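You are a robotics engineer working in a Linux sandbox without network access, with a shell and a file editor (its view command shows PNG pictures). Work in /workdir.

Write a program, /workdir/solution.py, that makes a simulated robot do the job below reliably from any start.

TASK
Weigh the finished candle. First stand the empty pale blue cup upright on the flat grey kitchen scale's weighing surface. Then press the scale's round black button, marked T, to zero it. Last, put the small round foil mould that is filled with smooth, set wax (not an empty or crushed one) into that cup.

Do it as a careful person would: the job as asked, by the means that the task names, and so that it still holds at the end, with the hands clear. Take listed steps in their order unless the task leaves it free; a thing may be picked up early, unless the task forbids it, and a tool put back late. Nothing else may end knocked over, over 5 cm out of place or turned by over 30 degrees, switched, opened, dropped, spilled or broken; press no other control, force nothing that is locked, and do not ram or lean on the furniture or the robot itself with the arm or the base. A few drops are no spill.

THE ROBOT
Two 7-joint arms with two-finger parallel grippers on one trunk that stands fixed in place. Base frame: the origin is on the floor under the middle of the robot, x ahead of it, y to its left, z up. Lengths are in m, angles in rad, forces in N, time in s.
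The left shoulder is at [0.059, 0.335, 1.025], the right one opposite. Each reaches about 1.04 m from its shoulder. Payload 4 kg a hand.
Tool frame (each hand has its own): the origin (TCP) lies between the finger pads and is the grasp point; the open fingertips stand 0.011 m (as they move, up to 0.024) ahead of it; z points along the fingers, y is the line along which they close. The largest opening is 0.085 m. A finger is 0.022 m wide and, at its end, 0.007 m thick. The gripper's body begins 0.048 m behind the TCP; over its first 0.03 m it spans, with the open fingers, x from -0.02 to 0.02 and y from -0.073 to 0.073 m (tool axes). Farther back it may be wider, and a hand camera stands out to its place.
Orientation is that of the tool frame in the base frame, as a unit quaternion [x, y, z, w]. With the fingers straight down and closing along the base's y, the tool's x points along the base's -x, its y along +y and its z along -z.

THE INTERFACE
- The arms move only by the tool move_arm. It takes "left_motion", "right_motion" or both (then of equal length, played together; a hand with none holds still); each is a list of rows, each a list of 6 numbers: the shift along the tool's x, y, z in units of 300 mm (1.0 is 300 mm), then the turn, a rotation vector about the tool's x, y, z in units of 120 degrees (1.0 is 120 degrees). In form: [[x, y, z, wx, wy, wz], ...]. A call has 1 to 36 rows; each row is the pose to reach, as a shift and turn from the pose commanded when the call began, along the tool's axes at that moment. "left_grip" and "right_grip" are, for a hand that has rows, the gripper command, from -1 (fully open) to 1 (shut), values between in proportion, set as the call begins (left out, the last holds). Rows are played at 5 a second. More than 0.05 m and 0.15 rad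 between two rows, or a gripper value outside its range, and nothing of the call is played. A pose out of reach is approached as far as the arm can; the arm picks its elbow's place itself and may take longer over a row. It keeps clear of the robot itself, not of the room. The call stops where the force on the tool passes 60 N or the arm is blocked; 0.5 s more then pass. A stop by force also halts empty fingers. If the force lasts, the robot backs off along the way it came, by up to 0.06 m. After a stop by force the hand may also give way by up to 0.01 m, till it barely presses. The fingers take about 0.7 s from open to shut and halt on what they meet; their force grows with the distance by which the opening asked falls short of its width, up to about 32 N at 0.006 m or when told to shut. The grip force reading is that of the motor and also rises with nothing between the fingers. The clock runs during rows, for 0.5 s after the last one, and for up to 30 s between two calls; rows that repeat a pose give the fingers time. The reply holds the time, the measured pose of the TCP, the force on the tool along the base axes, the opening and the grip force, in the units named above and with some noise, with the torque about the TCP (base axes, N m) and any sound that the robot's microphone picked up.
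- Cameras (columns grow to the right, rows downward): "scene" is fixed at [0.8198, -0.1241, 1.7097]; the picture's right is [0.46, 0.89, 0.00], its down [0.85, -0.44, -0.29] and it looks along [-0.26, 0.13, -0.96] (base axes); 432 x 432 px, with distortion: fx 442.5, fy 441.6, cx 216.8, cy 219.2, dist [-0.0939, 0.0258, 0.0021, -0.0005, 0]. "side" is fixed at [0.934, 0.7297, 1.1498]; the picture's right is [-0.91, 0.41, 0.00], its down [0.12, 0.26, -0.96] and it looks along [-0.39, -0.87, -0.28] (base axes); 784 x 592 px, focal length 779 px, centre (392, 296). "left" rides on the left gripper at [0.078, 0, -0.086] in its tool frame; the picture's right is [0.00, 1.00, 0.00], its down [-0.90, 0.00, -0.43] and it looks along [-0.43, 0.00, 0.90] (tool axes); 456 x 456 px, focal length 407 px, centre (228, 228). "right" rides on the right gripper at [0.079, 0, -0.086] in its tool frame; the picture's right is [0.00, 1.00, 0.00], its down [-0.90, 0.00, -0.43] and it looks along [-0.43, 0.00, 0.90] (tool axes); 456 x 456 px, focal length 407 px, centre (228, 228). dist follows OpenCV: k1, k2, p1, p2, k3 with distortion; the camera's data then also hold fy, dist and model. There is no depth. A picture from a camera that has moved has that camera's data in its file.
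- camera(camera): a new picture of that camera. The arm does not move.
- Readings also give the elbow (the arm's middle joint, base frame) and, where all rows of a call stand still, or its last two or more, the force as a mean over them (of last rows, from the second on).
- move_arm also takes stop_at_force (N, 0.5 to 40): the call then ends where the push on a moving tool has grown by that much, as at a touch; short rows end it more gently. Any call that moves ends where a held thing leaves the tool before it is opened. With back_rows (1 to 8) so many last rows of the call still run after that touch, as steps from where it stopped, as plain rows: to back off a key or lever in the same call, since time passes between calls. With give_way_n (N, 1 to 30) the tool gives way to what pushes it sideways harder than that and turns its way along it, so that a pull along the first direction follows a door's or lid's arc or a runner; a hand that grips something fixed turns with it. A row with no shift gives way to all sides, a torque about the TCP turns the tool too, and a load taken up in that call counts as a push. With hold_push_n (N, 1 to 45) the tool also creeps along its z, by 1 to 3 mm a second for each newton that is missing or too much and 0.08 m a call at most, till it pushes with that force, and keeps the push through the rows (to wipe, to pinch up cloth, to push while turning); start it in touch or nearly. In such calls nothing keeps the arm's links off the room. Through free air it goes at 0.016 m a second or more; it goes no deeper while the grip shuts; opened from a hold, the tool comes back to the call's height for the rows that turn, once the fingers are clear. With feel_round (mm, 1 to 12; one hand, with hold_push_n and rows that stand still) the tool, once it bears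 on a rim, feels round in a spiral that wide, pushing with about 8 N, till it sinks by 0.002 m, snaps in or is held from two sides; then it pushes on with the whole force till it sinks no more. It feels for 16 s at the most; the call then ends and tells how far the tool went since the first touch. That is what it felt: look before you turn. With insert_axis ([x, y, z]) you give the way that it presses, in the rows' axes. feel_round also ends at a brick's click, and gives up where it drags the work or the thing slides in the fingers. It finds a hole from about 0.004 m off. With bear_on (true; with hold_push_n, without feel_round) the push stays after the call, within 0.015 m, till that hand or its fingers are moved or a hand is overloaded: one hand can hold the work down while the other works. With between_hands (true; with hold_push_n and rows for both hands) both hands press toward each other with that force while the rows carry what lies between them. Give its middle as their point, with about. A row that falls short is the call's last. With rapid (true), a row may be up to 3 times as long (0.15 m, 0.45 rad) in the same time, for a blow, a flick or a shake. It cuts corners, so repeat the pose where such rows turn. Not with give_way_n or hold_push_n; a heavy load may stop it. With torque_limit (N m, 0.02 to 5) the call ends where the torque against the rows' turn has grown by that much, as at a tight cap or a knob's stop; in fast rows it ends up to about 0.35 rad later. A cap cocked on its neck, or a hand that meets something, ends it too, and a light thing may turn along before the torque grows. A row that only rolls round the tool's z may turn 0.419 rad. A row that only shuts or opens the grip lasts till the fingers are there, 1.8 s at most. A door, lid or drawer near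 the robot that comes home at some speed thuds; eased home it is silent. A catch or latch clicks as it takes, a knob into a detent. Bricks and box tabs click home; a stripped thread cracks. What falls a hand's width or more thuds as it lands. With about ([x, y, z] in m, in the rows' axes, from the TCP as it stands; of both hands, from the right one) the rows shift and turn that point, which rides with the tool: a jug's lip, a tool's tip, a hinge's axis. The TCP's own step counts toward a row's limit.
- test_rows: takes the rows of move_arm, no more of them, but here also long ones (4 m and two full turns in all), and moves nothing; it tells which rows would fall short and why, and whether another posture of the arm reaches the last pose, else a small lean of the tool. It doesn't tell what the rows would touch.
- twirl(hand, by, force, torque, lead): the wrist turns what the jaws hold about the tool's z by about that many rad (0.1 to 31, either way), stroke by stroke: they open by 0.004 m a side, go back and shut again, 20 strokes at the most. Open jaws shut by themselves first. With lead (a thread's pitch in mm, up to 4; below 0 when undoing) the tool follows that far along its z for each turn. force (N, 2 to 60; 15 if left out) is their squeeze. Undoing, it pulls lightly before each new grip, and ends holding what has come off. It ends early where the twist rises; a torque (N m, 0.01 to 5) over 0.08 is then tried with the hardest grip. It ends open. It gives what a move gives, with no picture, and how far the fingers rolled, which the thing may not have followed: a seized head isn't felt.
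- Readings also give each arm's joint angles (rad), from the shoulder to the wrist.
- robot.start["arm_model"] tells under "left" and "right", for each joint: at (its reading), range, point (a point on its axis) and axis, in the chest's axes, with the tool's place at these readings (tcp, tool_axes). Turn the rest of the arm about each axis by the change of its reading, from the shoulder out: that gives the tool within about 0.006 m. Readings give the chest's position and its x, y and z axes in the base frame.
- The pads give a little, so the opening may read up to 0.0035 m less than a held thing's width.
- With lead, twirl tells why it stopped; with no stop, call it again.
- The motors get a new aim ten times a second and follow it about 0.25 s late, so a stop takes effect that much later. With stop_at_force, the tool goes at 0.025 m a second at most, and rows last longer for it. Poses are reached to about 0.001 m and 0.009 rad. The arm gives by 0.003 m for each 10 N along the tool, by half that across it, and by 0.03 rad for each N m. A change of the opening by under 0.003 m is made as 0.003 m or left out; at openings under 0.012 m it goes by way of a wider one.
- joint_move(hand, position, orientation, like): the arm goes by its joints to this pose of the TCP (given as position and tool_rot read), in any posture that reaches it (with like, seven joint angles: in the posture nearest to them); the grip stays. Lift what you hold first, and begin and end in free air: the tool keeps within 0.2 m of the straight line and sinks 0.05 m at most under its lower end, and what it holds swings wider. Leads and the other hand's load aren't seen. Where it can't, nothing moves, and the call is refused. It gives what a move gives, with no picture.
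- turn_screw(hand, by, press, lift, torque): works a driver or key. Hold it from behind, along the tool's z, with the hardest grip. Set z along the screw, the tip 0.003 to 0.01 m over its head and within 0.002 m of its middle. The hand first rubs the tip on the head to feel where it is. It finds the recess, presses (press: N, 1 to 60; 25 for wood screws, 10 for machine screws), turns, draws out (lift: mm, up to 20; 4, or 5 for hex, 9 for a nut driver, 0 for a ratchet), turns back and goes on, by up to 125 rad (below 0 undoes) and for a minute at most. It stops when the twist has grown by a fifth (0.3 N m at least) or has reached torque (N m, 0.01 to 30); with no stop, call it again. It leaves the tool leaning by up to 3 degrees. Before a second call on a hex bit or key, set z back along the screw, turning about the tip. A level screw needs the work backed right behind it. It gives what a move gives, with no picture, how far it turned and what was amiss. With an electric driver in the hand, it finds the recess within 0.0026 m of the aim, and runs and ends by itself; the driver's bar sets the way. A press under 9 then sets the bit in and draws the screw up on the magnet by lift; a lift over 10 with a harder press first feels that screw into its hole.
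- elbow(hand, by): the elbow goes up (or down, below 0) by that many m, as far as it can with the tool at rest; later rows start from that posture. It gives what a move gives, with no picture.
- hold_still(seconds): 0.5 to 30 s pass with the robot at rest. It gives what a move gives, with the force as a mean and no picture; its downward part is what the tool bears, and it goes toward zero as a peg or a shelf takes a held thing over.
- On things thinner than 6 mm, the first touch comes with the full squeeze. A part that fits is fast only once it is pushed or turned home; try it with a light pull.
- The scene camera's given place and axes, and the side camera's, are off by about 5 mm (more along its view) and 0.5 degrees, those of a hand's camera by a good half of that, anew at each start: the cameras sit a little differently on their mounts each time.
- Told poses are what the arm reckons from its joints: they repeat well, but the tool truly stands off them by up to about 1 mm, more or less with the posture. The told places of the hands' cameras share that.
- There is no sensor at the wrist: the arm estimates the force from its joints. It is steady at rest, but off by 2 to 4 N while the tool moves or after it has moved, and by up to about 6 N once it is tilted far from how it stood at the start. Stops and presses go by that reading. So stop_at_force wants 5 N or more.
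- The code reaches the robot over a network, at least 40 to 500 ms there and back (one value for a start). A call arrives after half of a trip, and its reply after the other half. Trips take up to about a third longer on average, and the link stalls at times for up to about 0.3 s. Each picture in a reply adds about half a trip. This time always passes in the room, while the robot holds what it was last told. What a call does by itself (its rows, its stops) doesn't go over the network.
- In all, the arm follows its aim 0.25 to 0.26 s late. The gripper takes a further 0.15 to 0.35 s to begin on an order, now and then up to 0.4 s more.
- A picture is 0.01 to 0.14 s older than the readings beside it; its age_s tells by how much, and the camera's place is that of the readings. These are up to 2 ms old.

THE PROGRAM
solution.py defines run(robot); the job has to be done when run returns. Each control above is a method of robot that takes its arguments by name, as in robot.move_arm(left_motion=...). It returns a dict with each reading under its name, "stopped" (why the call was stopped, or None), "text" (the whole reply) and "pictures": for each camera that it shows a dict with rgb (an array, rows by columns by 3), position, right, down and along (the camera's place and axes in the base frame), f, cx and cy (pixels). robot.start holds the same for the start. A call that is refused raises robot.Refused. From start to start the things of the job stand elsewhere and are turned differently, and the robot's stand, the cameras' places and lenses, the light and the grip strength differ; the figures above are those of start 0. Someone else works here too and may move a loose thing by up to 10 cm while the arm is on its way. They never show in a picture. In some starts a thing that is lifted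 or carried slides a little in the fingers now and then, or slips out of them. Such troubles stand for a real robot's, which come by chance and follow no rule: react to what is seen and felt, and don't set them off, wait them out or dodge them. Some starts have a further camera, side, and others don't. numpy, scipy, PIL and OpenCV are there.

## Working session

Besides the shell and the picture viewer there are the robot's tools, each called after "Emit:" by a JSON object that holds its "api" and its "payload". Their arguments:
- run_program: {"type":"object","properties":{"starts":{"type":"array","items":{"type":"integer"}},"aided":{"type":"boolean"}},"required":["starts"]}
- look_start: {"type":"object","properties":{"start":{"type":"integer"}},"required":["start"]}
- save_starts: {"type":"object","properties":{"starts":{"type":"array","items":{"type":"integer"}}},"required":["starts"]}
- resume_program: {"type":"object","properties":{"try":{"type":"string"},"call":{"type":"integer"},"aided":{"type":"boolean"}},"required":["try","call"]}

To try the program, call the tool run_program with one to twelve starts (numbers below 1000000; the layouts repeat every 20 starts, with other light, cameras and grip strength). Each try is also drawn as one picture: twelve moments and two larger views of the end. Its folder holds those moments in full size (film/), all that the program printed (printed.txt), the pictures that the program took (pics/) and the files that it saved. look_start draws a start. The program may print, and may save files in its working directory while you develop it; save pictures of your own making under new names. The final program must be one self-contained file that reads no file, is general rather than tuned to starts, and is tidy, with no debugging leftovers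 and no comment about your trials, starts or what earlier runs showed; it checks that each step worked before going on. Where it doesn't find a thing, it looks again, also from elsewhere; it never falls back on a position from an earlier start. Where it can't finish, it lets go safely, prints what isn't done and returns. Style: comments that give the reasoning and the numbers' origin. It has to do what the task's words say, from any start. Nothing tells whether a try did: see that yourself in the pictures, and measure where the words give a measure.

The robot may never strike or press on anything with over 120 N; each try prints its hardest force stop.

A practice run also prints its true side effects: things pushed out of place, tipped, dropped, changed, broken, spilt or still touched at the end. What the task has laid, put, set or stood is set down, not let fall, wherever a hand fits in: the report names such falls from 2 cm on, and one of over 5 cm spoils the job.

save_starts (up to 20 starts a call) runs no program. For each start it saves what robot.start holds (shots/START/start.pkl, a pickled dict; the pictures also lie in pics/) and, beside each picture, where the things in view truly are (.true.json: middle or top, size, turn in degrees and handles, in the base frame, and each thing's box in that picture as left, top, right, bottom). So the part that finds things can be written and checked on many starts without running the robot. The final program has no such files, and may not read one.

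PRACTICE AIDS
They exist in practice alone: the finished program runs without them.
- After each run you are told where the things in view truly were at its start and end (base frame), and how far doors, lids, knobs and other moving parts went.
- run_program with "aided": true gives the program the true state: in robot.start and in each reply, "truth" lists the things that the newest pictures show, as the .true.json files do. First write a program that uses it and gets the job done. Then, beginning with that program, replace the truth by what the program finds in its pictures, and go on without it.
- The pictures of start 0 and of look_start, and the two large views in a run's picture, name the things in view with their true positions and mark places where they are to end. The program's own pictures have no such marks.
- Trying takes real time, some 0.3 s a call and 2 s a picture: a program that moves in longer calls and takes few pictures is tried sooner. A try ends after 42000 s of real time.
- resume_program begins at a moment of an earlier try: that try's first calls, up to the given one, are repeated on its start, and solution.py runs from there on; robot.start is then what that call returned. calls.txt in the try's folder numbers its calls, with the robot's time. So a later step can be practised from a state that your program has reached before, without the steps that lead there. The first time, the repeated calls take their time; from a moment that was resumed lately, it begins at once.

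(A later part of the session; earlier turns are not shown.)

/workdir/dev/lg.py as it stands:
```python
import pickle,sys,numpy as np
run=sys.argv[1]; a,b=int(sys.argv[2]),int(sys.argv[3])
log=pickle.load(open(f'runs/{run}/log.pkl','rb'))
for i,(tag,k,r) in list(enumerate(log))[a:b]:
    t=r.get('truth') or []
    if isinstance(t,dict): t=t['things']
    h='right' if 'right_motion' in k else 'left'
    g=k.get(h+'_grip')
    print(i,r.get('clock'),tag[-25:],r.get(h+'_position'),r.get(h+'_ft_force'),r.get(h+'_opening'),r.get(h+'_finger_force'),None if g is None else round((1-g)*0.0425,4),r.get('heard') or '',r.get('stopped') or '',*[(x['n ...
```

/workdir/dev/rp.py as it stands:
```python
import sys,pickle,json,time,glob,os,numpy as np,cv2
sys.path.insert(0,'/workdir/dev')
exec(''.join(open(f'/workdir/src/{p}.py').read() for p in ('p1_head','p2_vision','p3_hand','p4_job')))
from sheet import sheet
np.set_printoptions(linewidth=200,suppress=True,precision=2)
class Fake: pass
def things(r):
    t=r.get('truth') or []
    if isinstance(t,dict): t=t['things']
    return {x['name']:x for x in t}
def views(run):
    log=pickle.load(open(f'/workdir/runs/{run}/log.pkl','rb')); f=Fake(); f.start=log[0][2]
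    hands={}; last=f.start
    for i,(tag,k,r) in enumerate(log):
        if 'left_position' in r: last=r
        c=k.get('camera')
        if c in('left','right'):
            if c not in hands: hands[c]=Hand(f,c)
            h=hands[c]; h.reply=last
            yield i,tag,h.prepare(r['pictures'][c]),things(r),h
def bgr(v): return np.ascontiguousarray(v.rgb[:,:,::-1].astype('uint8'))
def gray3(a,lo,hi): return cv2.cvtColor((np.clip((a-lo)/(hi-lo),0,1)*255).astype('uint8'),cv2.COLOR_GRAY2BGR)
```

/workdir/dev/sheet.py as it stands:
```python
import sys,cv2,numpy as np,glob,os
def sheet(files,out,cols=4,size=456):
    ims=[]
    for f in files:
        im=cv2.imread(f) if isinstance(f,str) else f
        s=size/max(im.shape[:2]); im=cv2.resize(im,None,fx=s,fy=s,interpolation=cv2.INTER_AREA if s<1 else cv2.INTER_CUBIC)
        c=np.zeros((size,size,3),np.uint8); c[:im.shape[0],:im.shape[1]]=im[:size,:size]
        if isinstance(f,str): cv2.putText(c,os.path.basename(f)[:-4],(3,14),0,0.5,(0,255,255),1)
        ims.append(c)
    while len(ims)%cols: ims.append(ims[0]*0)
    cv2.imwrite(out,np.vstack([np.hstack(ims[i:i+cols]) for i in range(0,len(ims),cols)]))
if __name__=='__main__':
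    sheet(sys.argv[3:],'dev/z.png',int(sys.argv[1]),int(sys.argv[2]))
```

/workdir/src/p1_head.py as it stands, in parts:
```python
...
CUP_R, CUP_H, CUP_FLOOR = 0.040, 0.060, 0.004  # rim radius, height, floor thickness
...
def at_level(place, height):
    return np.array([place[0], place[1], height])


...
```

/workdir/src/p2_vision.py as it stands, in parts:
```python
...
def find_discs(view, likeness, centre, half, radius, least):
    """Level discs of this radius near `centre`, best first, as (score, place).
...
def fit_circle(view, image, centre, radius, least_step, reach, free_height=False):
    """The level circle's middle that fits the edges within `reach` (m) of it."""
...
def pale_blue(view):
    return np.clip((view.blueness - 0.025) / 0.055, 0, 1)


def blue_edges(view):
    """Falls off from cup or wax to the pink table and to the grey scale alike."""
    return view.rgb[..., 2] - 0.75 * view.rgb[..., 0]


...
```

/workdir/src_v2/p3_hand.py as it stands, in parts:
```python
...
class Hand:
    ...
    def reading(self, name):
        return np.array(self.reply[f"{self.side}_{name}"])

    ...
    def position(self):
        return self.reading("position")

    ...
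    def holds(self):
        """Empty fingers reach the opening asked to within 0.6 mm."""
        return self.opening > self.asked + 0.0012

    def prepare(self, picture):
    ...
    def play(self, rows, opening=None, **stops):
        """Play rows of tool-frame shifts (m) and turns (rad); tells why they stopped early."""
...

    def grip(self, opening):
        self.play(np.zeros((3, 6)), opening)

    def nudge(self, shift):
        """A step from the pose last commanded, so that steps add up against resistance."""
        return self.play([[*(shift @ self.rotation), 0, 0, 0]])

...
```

```bash
cd /workdir && python dev/lg.py 023_start6 18 26 | cut -c1-260 | sed 's/; the commanded pose is now the measured one//'; echo; python dev/lg.py 023_start4 27 34 | cut -c1-260| sed 's/; the commanded pose is now the measured one//'; echo;  python dev/lg.py 023_start4 48 54 | cut -c1-260| sed 's/; the commanded pose is now the measured one//'; echo; python dev/lg.py 023_start4 66 76 | cut -c1-260| sed 's/; the commanded pose is now the measured one//'; grep -h "pick/grip" runs/0[12]*/trace.txt | grep -c "ask 0.0730"; grep "pick/grip" runs/0[012]*/trace.txt | grep "left the" | cut -c1-140
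```

```text
18 33.3 _s/pick/go [0.5638, 0.1234, 0.8457] [1.3, -0.7, 2.2] 0.0853 0.1 0.085   ('wei', [0.571, 0.12, 0.794], 0) -0.0 ('wax', [0.783, 0.141, 0.771], 0)
19 None _s/pick/look None None None None None   ('wei', [0.571, 0.12, 0.794], 0) -0.0 ('wax', [0.783, 0.141, 0.771], 0)
20 35.9 _s/pick/go [0.5754, 0.118, 0.8156] [0.3, -1.1, 3.0] 0.0853 0.0 None   ('wei', [0.571, 0.12, 0.794], 0) -0.0 ('wax', [0.783, 0.141, 0.771], 0)
21 38.8 _s/pick/grip [0.5751, 0.1179, 0.8157] [1.1, 1.0, 2.4] 0.0752 6.0 0.073  stopped in row 3 (left hand): the held thing left the tool ('wei', [0.571, 0.12, 0.794], 0) -0.0 ('wax', [0.783, 0.141, 0.771], 0)
22 40.8 _s/carry/go [0.5748, 0.1181, 0.8494] [0.6, 0.4, 2.3] 0.074 5.1 None   ('wei', [0.57, 0.12, 0.826], 2) -0.0 ('wax', [0.783, 0.141, 0.771], 0)
23 42.8 let_go [0.5554, 0.1261, 0.8942] [0.0, -0.1, 1.0] 0.074 5.3 None   ('wei', [0.551, 0.128, 0.871], 2) -0.0 ('wax', [0.783, 0.141, 0.771], 0)
24 45.6 _scale/look_from_above/go [0.6552, -0.0347, 1.0403] [0.5, -0.4, 1.3] 0.0853 0.0 0.085   ('wei', [0.588, 0.109, 0.794], 0) -0.0 ('wax', [0.783, 0.141, 0.771], 0)
25 None cale/look_from_above/look None None None None None   ('wei', [0.588, 0.109, 0.794], 0) -0.0 ('wax', [0.783, 0.141, 0.771], 0)

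27 52.2 _s/pick/go [0.7208, 0.0232, 0.8464] [-0.7, 0.1, -1.8] 0.0852 0.0 0.085   ('wei', [0.722, 0.009, 0.804], 25) -0.0 ('wax', [0.717, 0.182, 0.771], 0)
28 None _s/pick/look None None None None None   ('wei', [0.722, 0.009, 0.804], 25) -0.0 ('wax', [0.717, 0.182, 0.771], 0)
29 54.9 _s/pick/go [0.7214, 0.0082, 0.8171] [0.9, -1.9, -0.2] 0.0852 0.0 None   ('wei', [0.722, 0.009, 0.804], 25) -0.0 ('wax', [0.717, 0.182, 0.771], 0)
30 57.0 _s/pick/grip [0.7217, 0.008, 0.8175] [1.2, -1.5, -1.2] 0.0757 8.7 0.073  stopped in row 3 (left hand): the held thing left the tool ('wei', [0.721, 0.009, 0.804], 25) -0.0 ('wax', [0.717, 0.182, 0.771], 0)
31 59.0 _s/carry/go [0.7222, 0.0075, 0.85] [0.4, -1.4, -0.6] 0.0751 5.1 None   ('wei', [0.721, 0.009, 0.836], 25) -0.0 ('wax', [0.717, 0.182, 0.771], 0)
32 62.6 _s/carry/go [0.7757, -0.0208, 0.8503] [-1.4, 1.0, 0.5] 0.0751 5.5 None   ('wei', [0.775, -0.021, 0.837], 25) -0.0 ('wax', [0.717, 0.182, 0.771], 0)
33 64.3 _s/grip [0.7768, -0.0208, 0.8505] [-0.7, 0.1, 0.7] 0.0852 0.1 0.085   ('wei', [0.782, -0.025, 0.812], 0) -0.0 ('wax', [0.717, 0.182, 0.771], 0)

48 None _s/pick/look None None None None None   ('wei', [0.782, -0.025, 0.812], 0) -0.0 ('wax', [0.717, 0.182, 0.771], 0)
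49 84.2 _s/pick/go [0.786, -0.0274, 0.8324] [-0.1, 0.6, 1.2] 0.0852 0.2 None   ('wei', [0.782, -0.025, 0.812], 0) -0.0 ('wax', [0.717, 0.182, 0.771], 0)
50 86.4 _s/pick/grip [0.7864, -0.0274, 0.8327] [0.6, -1.1, 0.8] 0.0763 0.0 0.073  stopped in row 3 (left hand): the held thing left the tool ('wei', [0.783, -0.025, 0.812], 0) -0.0 ('wax', [0.717, 0.182, 0.771], 0)
51 88.0 _s/carry/go [0.786, -0.0273, 0.8467] [0.0, 0.6, -1.6] 0.0745 4.0 None   ('wei', [0.783, -0.025, 0.826], 0) -0.0 ('wax', [0.717, 0.182, 0.771], 0)
52 89.7 _s/carry/go [0.7384, -0.0215, 0.8471] [-0.1, 0.8, -0.7] 0.0745 3.4 None   ('wei', [0.735, -0.019, 0.826], 0) -0.0 ('wax', [0.717, 0.182, 0.771], 0)
53 91.3 _s/grip [0.7384, -0.0215, 0.8472] [-0.2, 0.8, -0.5] 0.0852 0.1 0.085   ('wei', [0.739, -0.019, 0.812], 0) -0.0 ('wax', [0.717, 0.182, 0.771], 0)

66 None _s/stand_cup/pick/look None None None None None   ('wei', [0.739, -0.019, 0.812], 0) -0.0 ('wax', [0.717, 0.182, 0.771], 0)
67 108.2 _s/stand_cup/pick/go [0.7302, -0.0154, 0.8594] [-0.4, 1.6, -1.9] 0.0852 0.0 0.085   ('wei', [0.739, -0.019, 0.812], 0) -0.0 ('wax', [0.717, 0.182, 0.771], 0)
68 None _s/stand_cup/pick/look None None None None None   ('wei', [0.739, -0.019, 0.812], 0) -0.0 ('wax', [0.717, 0.182, 0.771], 0)
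69 110.8 _s/stand_cup/pick/go [0.7418, -0.0217, 0.8308] [0.0, -0.6, -0.8] 0.0852 0.2 None   ('wei', [0.739, -0.019, 0.812], 0) -0.0 ('wax', [0.717, 0.182, 0.771], 0)
70 112.7 _s/stand_cup/pick/grip [0.7414, -0.0215, 0.8308] [0.2, -0.2, 0.2] 0.0828 0.1 0.073  stopped in row 3 (left hand): the held thing left the tool ('wei', [0.739, -0.02, 0.812], 0) -0.0 ('wax', [0.717, 0.182, 0.
71 114.8 _s/stand_cup/carry/go [0.7412, -0.0218, 0.847] [-1.1, -0.2, -1.1] 0.074 2.3 None   ('wei', [0.744, -0.022, 0.812], 0) -0.0 ('wax', [0.717, 0.182, 0.771], 0)
72 117.0 let_go [0.7225, -0.0117, 0.893] [0.7, -1.4, -1.9] 0.074 1.4 None   ('wei', [0.725, -0.012, 0.858], 0) -0.0 ('wax', [0.717, 0.182, 0.771], 0)
73 119.5 _scale/look_from_above/go [0.7023, -0.0844, 1.039] [0.4, 0.6, 0.4] 0.0852 0.2 0.085   ('wei', [0.734, 0.058, 0.798], 84) -0.0 ('wax', [0.717, 0.182, 0.771], 0)
74 None cale/look_from_above/look None None None None None   ('wei', [0.734, 0.058, 0.798], 84) -0.0 ('wax', [0.717, 0.182, 0.771], 0)
75 121.3 k/find/look_from_above/go [0.7125, -0.0066, 1.0506] [-1.3, 2.0, -0.5] 0.0852 0.1 0.085   ('wei', [0.734, 0.058, 0.798], 84) -0.0 ('wax', [0.717, 0.182, 0.771], 0)
60
runs/023_start4/trace.txt: 30 t57.0 _s/pick/grip l n3 p[0.7217, 0.008, 0.8175] F[1.2, -1.5, -1.2] w0.0757 8.7 ask 0.0730 stopped in row 3 (l
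runs/023_start4/trace.txt: 50 t86.4 _s/pick/grip l n3 p[0.7864, -0.0274, 0.8327] F[0.6, -1.1, 0.8] w0.0763 0.0 ask 0.0730 stopped in row 3 (
runs/023_start4/trace.txt: 70 t112.7 _s/stand_cup/pick/grip l n3 p[0.7414, -0.0215, 0.8308] F[0.2, -0.2, 0.2] w0.0828 0.1 ask 0.0730 stopped
runs/023_start6/trace.txt: 21 t38.8 _s/pick/grip l n3 p[0.5751, 0.1179, 0.8157] F[1.1, 1.0, 2.4] w0.0752 6.0 ask 0.0730 stopped in row 3 (le
```

```bash
cd /workdir && cat > dev/t_hold.py <<'E'
import pickle,glob,numpy as np,collections,os
g=collections.defaultdict(list)
for f in sorted(glob.glob('/workdir/runs/0*/log.pkl')):
    log=pickle.load(open(f,'rb')); asked=0.085; m={}
    for i,(tag,k,r) in enumerate(log):
        t=r.get('truth') or []
        if isinstance(t,dict): t=t['things']
        if 'left_motion' not in k: continue
        if 'left_grip' in k: asked=(1-k['left_grip'])*0.0425
        if not t or asked>0.08 or asked<0.01 or not ('carry' in tag or 'let_go' in tag): continue
        m={x['name']:x for x in t}
        n='weighing cup' if asked>0.06 else 'wax-filled foil mould'
        if abs(asked-0.073)>1e-4 and abs(asked-0.036)>1e-4 or n not in m: continue
        p=np.array(r['left_position']); c=np.array(m[n]['centre'])
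        held=np.linalg.norm(p-c)<0.04 and c[2]>0.8
        if c[2]<=0.8 and np.linalg.norm(p-c)<0.04: continue
        g[(n,held)].append(((r['left_opening']-asked)*1000,r['left_finger_force'],f.split('/')[-2],i))
for k,v in g.items():
    a=np.array([x[:2] for x in v]); print(k,len(v),'gap',np.percentile(a[:,0],[0,5,50,95,100]).round(1),'force',np.percentile(a[:,1],[0,5,50,95,100]).round(1))
    print('   ',sorted(v,key=lambda x:x[0] if k[1] else -x[0])[:6]); print('   ',sorted(v,key=lambda x:x[1] if k[1] else -x[1])[:6])
log=pickle.load(open('/workdir/runs/023_start4/log.pkl','rb')); print(log[70][2]['text'][:900])
E
python dev/t_hold.py
```

```text
Traceback (most recent call last):
  File "/workdir/dev/t_hold.py", line 5, in <module>
    for i,(tag,k,r) in enumerate(log):
          ^^^^^^^^^
ValueError: not enough values to unpack (expected 3, got 2)
```

```bash
cd /workdir && sed -i "s/    log=pickle.load(open(f,'rb')); asked=0.085; m={}/    log=pickle.load(open(f,'rb')); asked=0.085; m={}\n    if len(log[0])!=3: continue/" dev/t_hold.py && python dev/t_hold.py | cut -c1-420
```

```text
('weighing cup', np.True_) 141 gap [1.  2.1 3.  4.3 5.8] force [ 1.4  4.6  7.4 12.2 16.3]
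    [(1.0000000000000009, 2.3, '023_start4', 71), (1.0000000000000009, 1.4, '023_start4', 72), (1.0000000000000009, 5.1, '023_start6', 22), (1.0000000000000009, 5.3, '023_start6', 23), (1.5000000000000013, 4.0, '023_start4', 51), (1.5000000000000013, 3.4, '023_start4', 52)]
    [(1.0000000000000009, 1.4, '023_start4', 72), (1.0000000000000009, 2.3, '023_start4', 71), (2.600000000000005, 3.2, '021_start107', 23), (1.5000000000000013, 3.4, '023_start4', 52), (2.600000000000005, 3.6, '021_start107', 24), (1.5000000000000013, 4.0, '023_start4', 51)]
('wax-filled foil mould', np.True_) 440 gap [1.6 1.9 2.4 2.9 2.9] force [ 2.2  3.  17.4 19.3 30. ]
    [(1.600000000000004, 30.0, '018_start8', 66), (1.600000000000004, 29.7, '018_start8', 67), (1.600000000000004, 29.6, '018_start8', 68), (1.900000000000006, 17.4, '018_start2', 86), (1.900000000000006, 17.6, '018_start2', 87), (1.900000000000006, 16.9, '018_start2', 88)]
    [(2.0000000000000018, 2.2, '020_start10', 136), (2.0000000000000018, 2.4, '020_start10', 94), (2.0000000000000018, 2.4, '020_start10', 135), (2.800000000000004, 2.5, '020_start10', 158), (2.1000000000000045, 2.5, '020_start16', 91), (2.3999999999999995, 2.6, '012_start18', 53)]
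('wax-filled foil mould', np.False_) 31 gap [-0.4 -0.4  0.   0.5  0.5] force [0.  0.  0.1 0.1 0.1]
    [(0.5000000000000004, 0.1, '020_start3', 78), (0.5000000000000004, 0.1, '020_start3', 79), (0.4000000000000045, 0.1, '009_start4', 48), (0.4000000000000045, 0.0, '009_start4', 49), (0.4000000000000045, 0.1, '009_start4', 50), (0.4000000000000045, 0.0, '009_start4', 65)]
    [(0.0, 0.1, '009_start0', 50), (0.0, 0.1, '009_start0', 51), (0.4000000000000045, 0.1, '009_start4', 48), (0.4000000000000045, 0.1, '009_start4', 50), (0.0, 0.1, '009_start4', 63), (0.0, 0.1, '009_start4', 64)]
('weighing cup', np.False_) 2 gap [-0.5 -0.5 -0.5 -0.5 -0.5] force [0.  0.  0.  0.1 0.1]
    [(-0.5000000000000004, 0.0, '021_start108', 17), (-0.5000000000000004, 0.1, '021_start108', 18)]
    [(-0.5000000000000004, 0.1, '021_start108', 18), (-0.5000000000000004, 0.0, '021_start108', 17)]
clock: 112.7
left_position: [0.7414, -0.0215, 0.8308]
left_tool_rot: [0.948, -0.233, 0.211, 0.051]
left_ft_force: [0.2, -0.2, 0.2]
left_mean force: [0.08, -0.57, 0.46]
left_wrist_torque: [-0.09, -0.09, -0.21]
left_opening: 0.0828
left_finger_force: 0.1
left_joint angles: [0.225, 1.093, -0.641, 1.016, 0.794, 0.791, -0.424]
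left_elbow: [0.4239, 0.254, 1.2221]
right_position: [0.3489, -0.4553, 1.1045]
right_tool_rot: [0.0, 1.0, 0.0, 0.0]
right_ft_force: [0.5, -1.1, 1.1]
right_mean force: [0.43, -1.08, 1.09]
right_wrist_torque: [0.23, 0.09, 0.06]
right_opening: 0.0852
right_finger_force: 0.1
right_joint angles: [-1.623, 0.442, -1.744, 1.641, 0.435, 1.581, 3.009]
right_elbow: [0.0379, -0.5031, 1.408]
left joints allow a turn about the tool's z of: [3.665, -3.491]
chest position: [0.0, 0.0001, 1.0249]
chest axes: [[1.0, 0.0, 0.0], [0.0, 1.0, 0.0], [0.0, 0.0, 1.0]]
stopped in row 3 (left hand):
```

```bash
cd /workdir && python - <<'E'
p='/workdir/src/p3_hand.py'; s=open(p).read()
s=s.replace('''        """Empty fingers reach the opening asked to within 0.6 mm."""
        return self.opening > self.asked + 0.0012
''','''        """Empty fingers come to rest within 0.6 mm of the opening asked, and read 0.2 N at most."""
        return self.opening > self.asked + 0.0012 or self.reading("finger_force") > 0.7
''')
s=s.replace('''    def grip(self, opening):
        self.play(np.zeros((3, 6)), opening)
''','''    def grip(self, opening):
        """Work the fingers at rest; again if that is cut short, which leaves them halfway."""
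        for _ in range(3):
            if not self.play(np.zeros((3, 6)), opening):
                return
''')
open(p,'w').write(s)
E
grep -h "release_in_cup/grip" runs/02[01]*/trace.txt | grep "ask 0.0360" | sed 's/.* w0/w0/' | sort | uniq -c | sort -rn | head -20
grep "DROP 3" -A 22 runs/023_start9/trace.txt | grep -E "pick|see_cup" | cut -c1-140
cat > dev/t_cup.py <<'E'
exec(open('/workdir/dev/rp.py').read())
ims=[]
for run in sys.argv[1:]:
    n=0; seen=set()
    for i,tag,v,th,h in views(run):
        c=th.get('weighing cup')
        if not c or not 10<c['tilt']<50 or 'pick' not in tag: continue
        key=(tuple(h.position.round(2)),)
        if key in seen: continue
        seen.add(key)
        near=at_level(c['centre'],0.824)
        d=find_discs(v,pale_blue(v),near,0.06,CUP_R,0.3)
        f=d and fit_circle(v,blue_edges(v),d[0][1],CUP_R,5,0.008,free_height=True)
        print(run,i,c['tilt'],round(h.position[2],3),d and (round(float(d[0][0]),2),((d[0][1]-near)*1000).round()),f and (((f[0]-near)*1000).round(),round(f[1],2)))
        if len(ims)<8 and run.endswith('023_start9') and c['tilt']<22: im=bgr(v); ims.append(im)
sheet(ims,'/workdir/dev/z.png',4,400)
E
python dev/t_cup.py 023_start9 023_start1 023_start4 022_start1
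```

```text
      2 w0.0356 0.0 ask 0.0360  
      1 w0.0388 6.3 ask 0.0360  
      1 w0.0388 18.1 ask 0.0360  
      1 w0.0385 17.7 ask 0.0360  
      1 w0.0368 0.1 ask 0.0360  
      1 w0.0368 0.0 ask 0.0360  
      1 w0.0364 0.0 ask 0.0360  
      1 w0.0363 0.2 ask 0.0360  
      1 w0.0361 0.1 ask 0.0360  
      1 w0.036 0.1 ask 0.0360  
      1 w0.036 0.0 ask 0.0360  
      1 w0.0359 0.1 ask 0.0360  
      1 w0.0359 0.0 ask 0.0360  
      1 w0.0357 0.2 ask 0.0360  
      1 w0.0355 0.0 ask 0.0360  
      1 w0.0348 0.1 ask 0.0360  
      1 w0.0344 0.1 ask 0.0360  
       see_cup None
 62 t115.3 _s/stand_cup/pick/find/look_from_above/go l n7 p[0.6265, 0.0241, 1.0337] F[-1.8, -2.3, -2.1] w0.0852 0.0 ask 0.0850  
 63 _s/stand_cup/pick/find/look_from_above/look camera {'camera': 'left'} ('weighing', [0.648, 0.016, 0.803], 20) ('wax-fill', [0.702, 0.156
       see_cup [0.6477 0.0219 0.823 ]
 64 t119.3 _s/stand_cup/pick/go l n15 p[0.6469, 0.0432, 0.8679] F[0.1, -0.5, -2.6] w0.0852 0.0 ask 0.0850  
 65 _s/stand_cup/pick/look camera {'camera': 'left'} ('weighing', [0.648, 0.016, 0.803], 20) ('wax-fill', [0.702, 0.156, 0.771], 0)
       see_cup [0.6475 0.0222 0.824 ]
 66 t121.4 _s/stand_cup/pick/go l n5 p[0.6469, 0.0316, 0.8444] F[1.4, -0.3, 1.2] w0.0852 0.1 ask 0.0850  
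 67 _s/stand_cup/pick/look camera {'camera': 'left'} ('weighing', [0.648, 0.016, 0.803], 20) ('wax-fill', [0.702, 0.156, 0.771], 0)
       see_cup None
023_start9 29 25 1.034 (0.97, array([-1.,  4.,  0.])) (array([0., 5., 7.]), 0.6)
023_start9 31 25 0.874 (0.97, array([-1.,  9.,  0.])) (array([-0.,  8., -3.]), 0.38)
023_start9 33 25 0.846 (0.96, array([-1.,  9.,  0.])) (array([0., 6., 2.]), 0.43)
023_start9 63 20 1.034 (0.98, array([-1.,  4.,  0.])) (array([-0.,  6., -1.]), 0.72)
023_start9 65 20 0.868 (0.98, array([-1.,  4.,  0.])) (array([-1.,  6., -0.]), 0.56)
023_start9 67 20 0.844 (0.98, array([-1.,  9.,  0.])) (array([-0.,  7., -1.]), 0.36)
023_start9 72 20 1.032 (0.98, array([-1.,  4.,  0.])) (array([-0.,  6., -1.]), 0.88)
023_start9 76 20 0.846 (0.98, array([-1.,  9.,  0.])) (array([-0.,  7., -2.]), 0.38)
023_start9 83 20 0.875 (0.98, array([-1.,  4.,  0.])) (array([-1.,  7., -0.]), 0.61)
023_start9 90 20 1.04 (0.98, array([-1.,  4.,  0.])) (array([-0.,  6., -0.]), 0.85)
023_start1 22 26 1.032 (0.96, array([-1.,  9.,  0.])) (array([1., 8., 4.]), 0.61)
023_start1 24 26 0.873 (0.97, array([-1.,  9.,  0.])) (array([1., 6., 1.]), 0.58)
023_start1 26 26 0.846 (0.98, array([-1.,  9.,  0.])) (array([-1.,  5.,  2.]), 0.51)
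023_start4 22 25 1.033 (0.95, array([-1.,  4.,  0.])) (array([ 1.,  2., 20.]), 0.62)
023_start4 24 25 0.876 (0.96, array([-1.,  4.,  0.])) (array([-0.,  6., -0.]), 0.53)
023_start4 26 25 0.845 (0.97, array([-1.,  9.,  0.])) (array([-1.,  4.,  2.]), 0.44)
023_start4 28 25 0.846 (0.97, array([-1.,  9.,  0.])) (array([-1.,  4.,  2.]), 0.49)
022_start1 30 27 1.031 (0.96, array([-1.,  9.,  0.])) (array([0., 8., 3.]), 0.53)
022_start1 32 27 0.871 (0.98, array([-1.,  9.,  0.])) (array([1., 8., 2.]), 0.56)
022_start1 34 27 0.847 (0.97, array([-1.,  9.,  0.])) (array([-1.,  7.,  0.]), 0.5)
022_start1 36 27 0.815 (0.69, array([4., 9., 0.])) (array([ 2.,  6., -4.]), 0.35)
022_start1 41 27 1.034 (0.97, array([-1.,  9.,  0.])) (array([ 1.,  8., 11.]), 0.69)
022_start1 43 27 0.88 (0.97, array([-1.,  9.,  0.])) (array([1., 8., 2.]), 0.61)
022_start1 47 27 0.815 (0.69, array([4., 9., 0.])) (array([ 3.,  7., -4.]), 0.35)
022_start1 52 27 1.045 (0.97, array([-1.,  9.,  0.])) (array([0., 8., 8.]), 0.67)
022_start1 63 27 1.046 (0.96, array([-1.,  9.,  0.])) (array([1., 9., 4.]), 0.68)
022_start1 122 26 0.845 (0.97, array([-1.,  9.,  0.])) (array([-1.,  7.,  1.]), 0.44)
```

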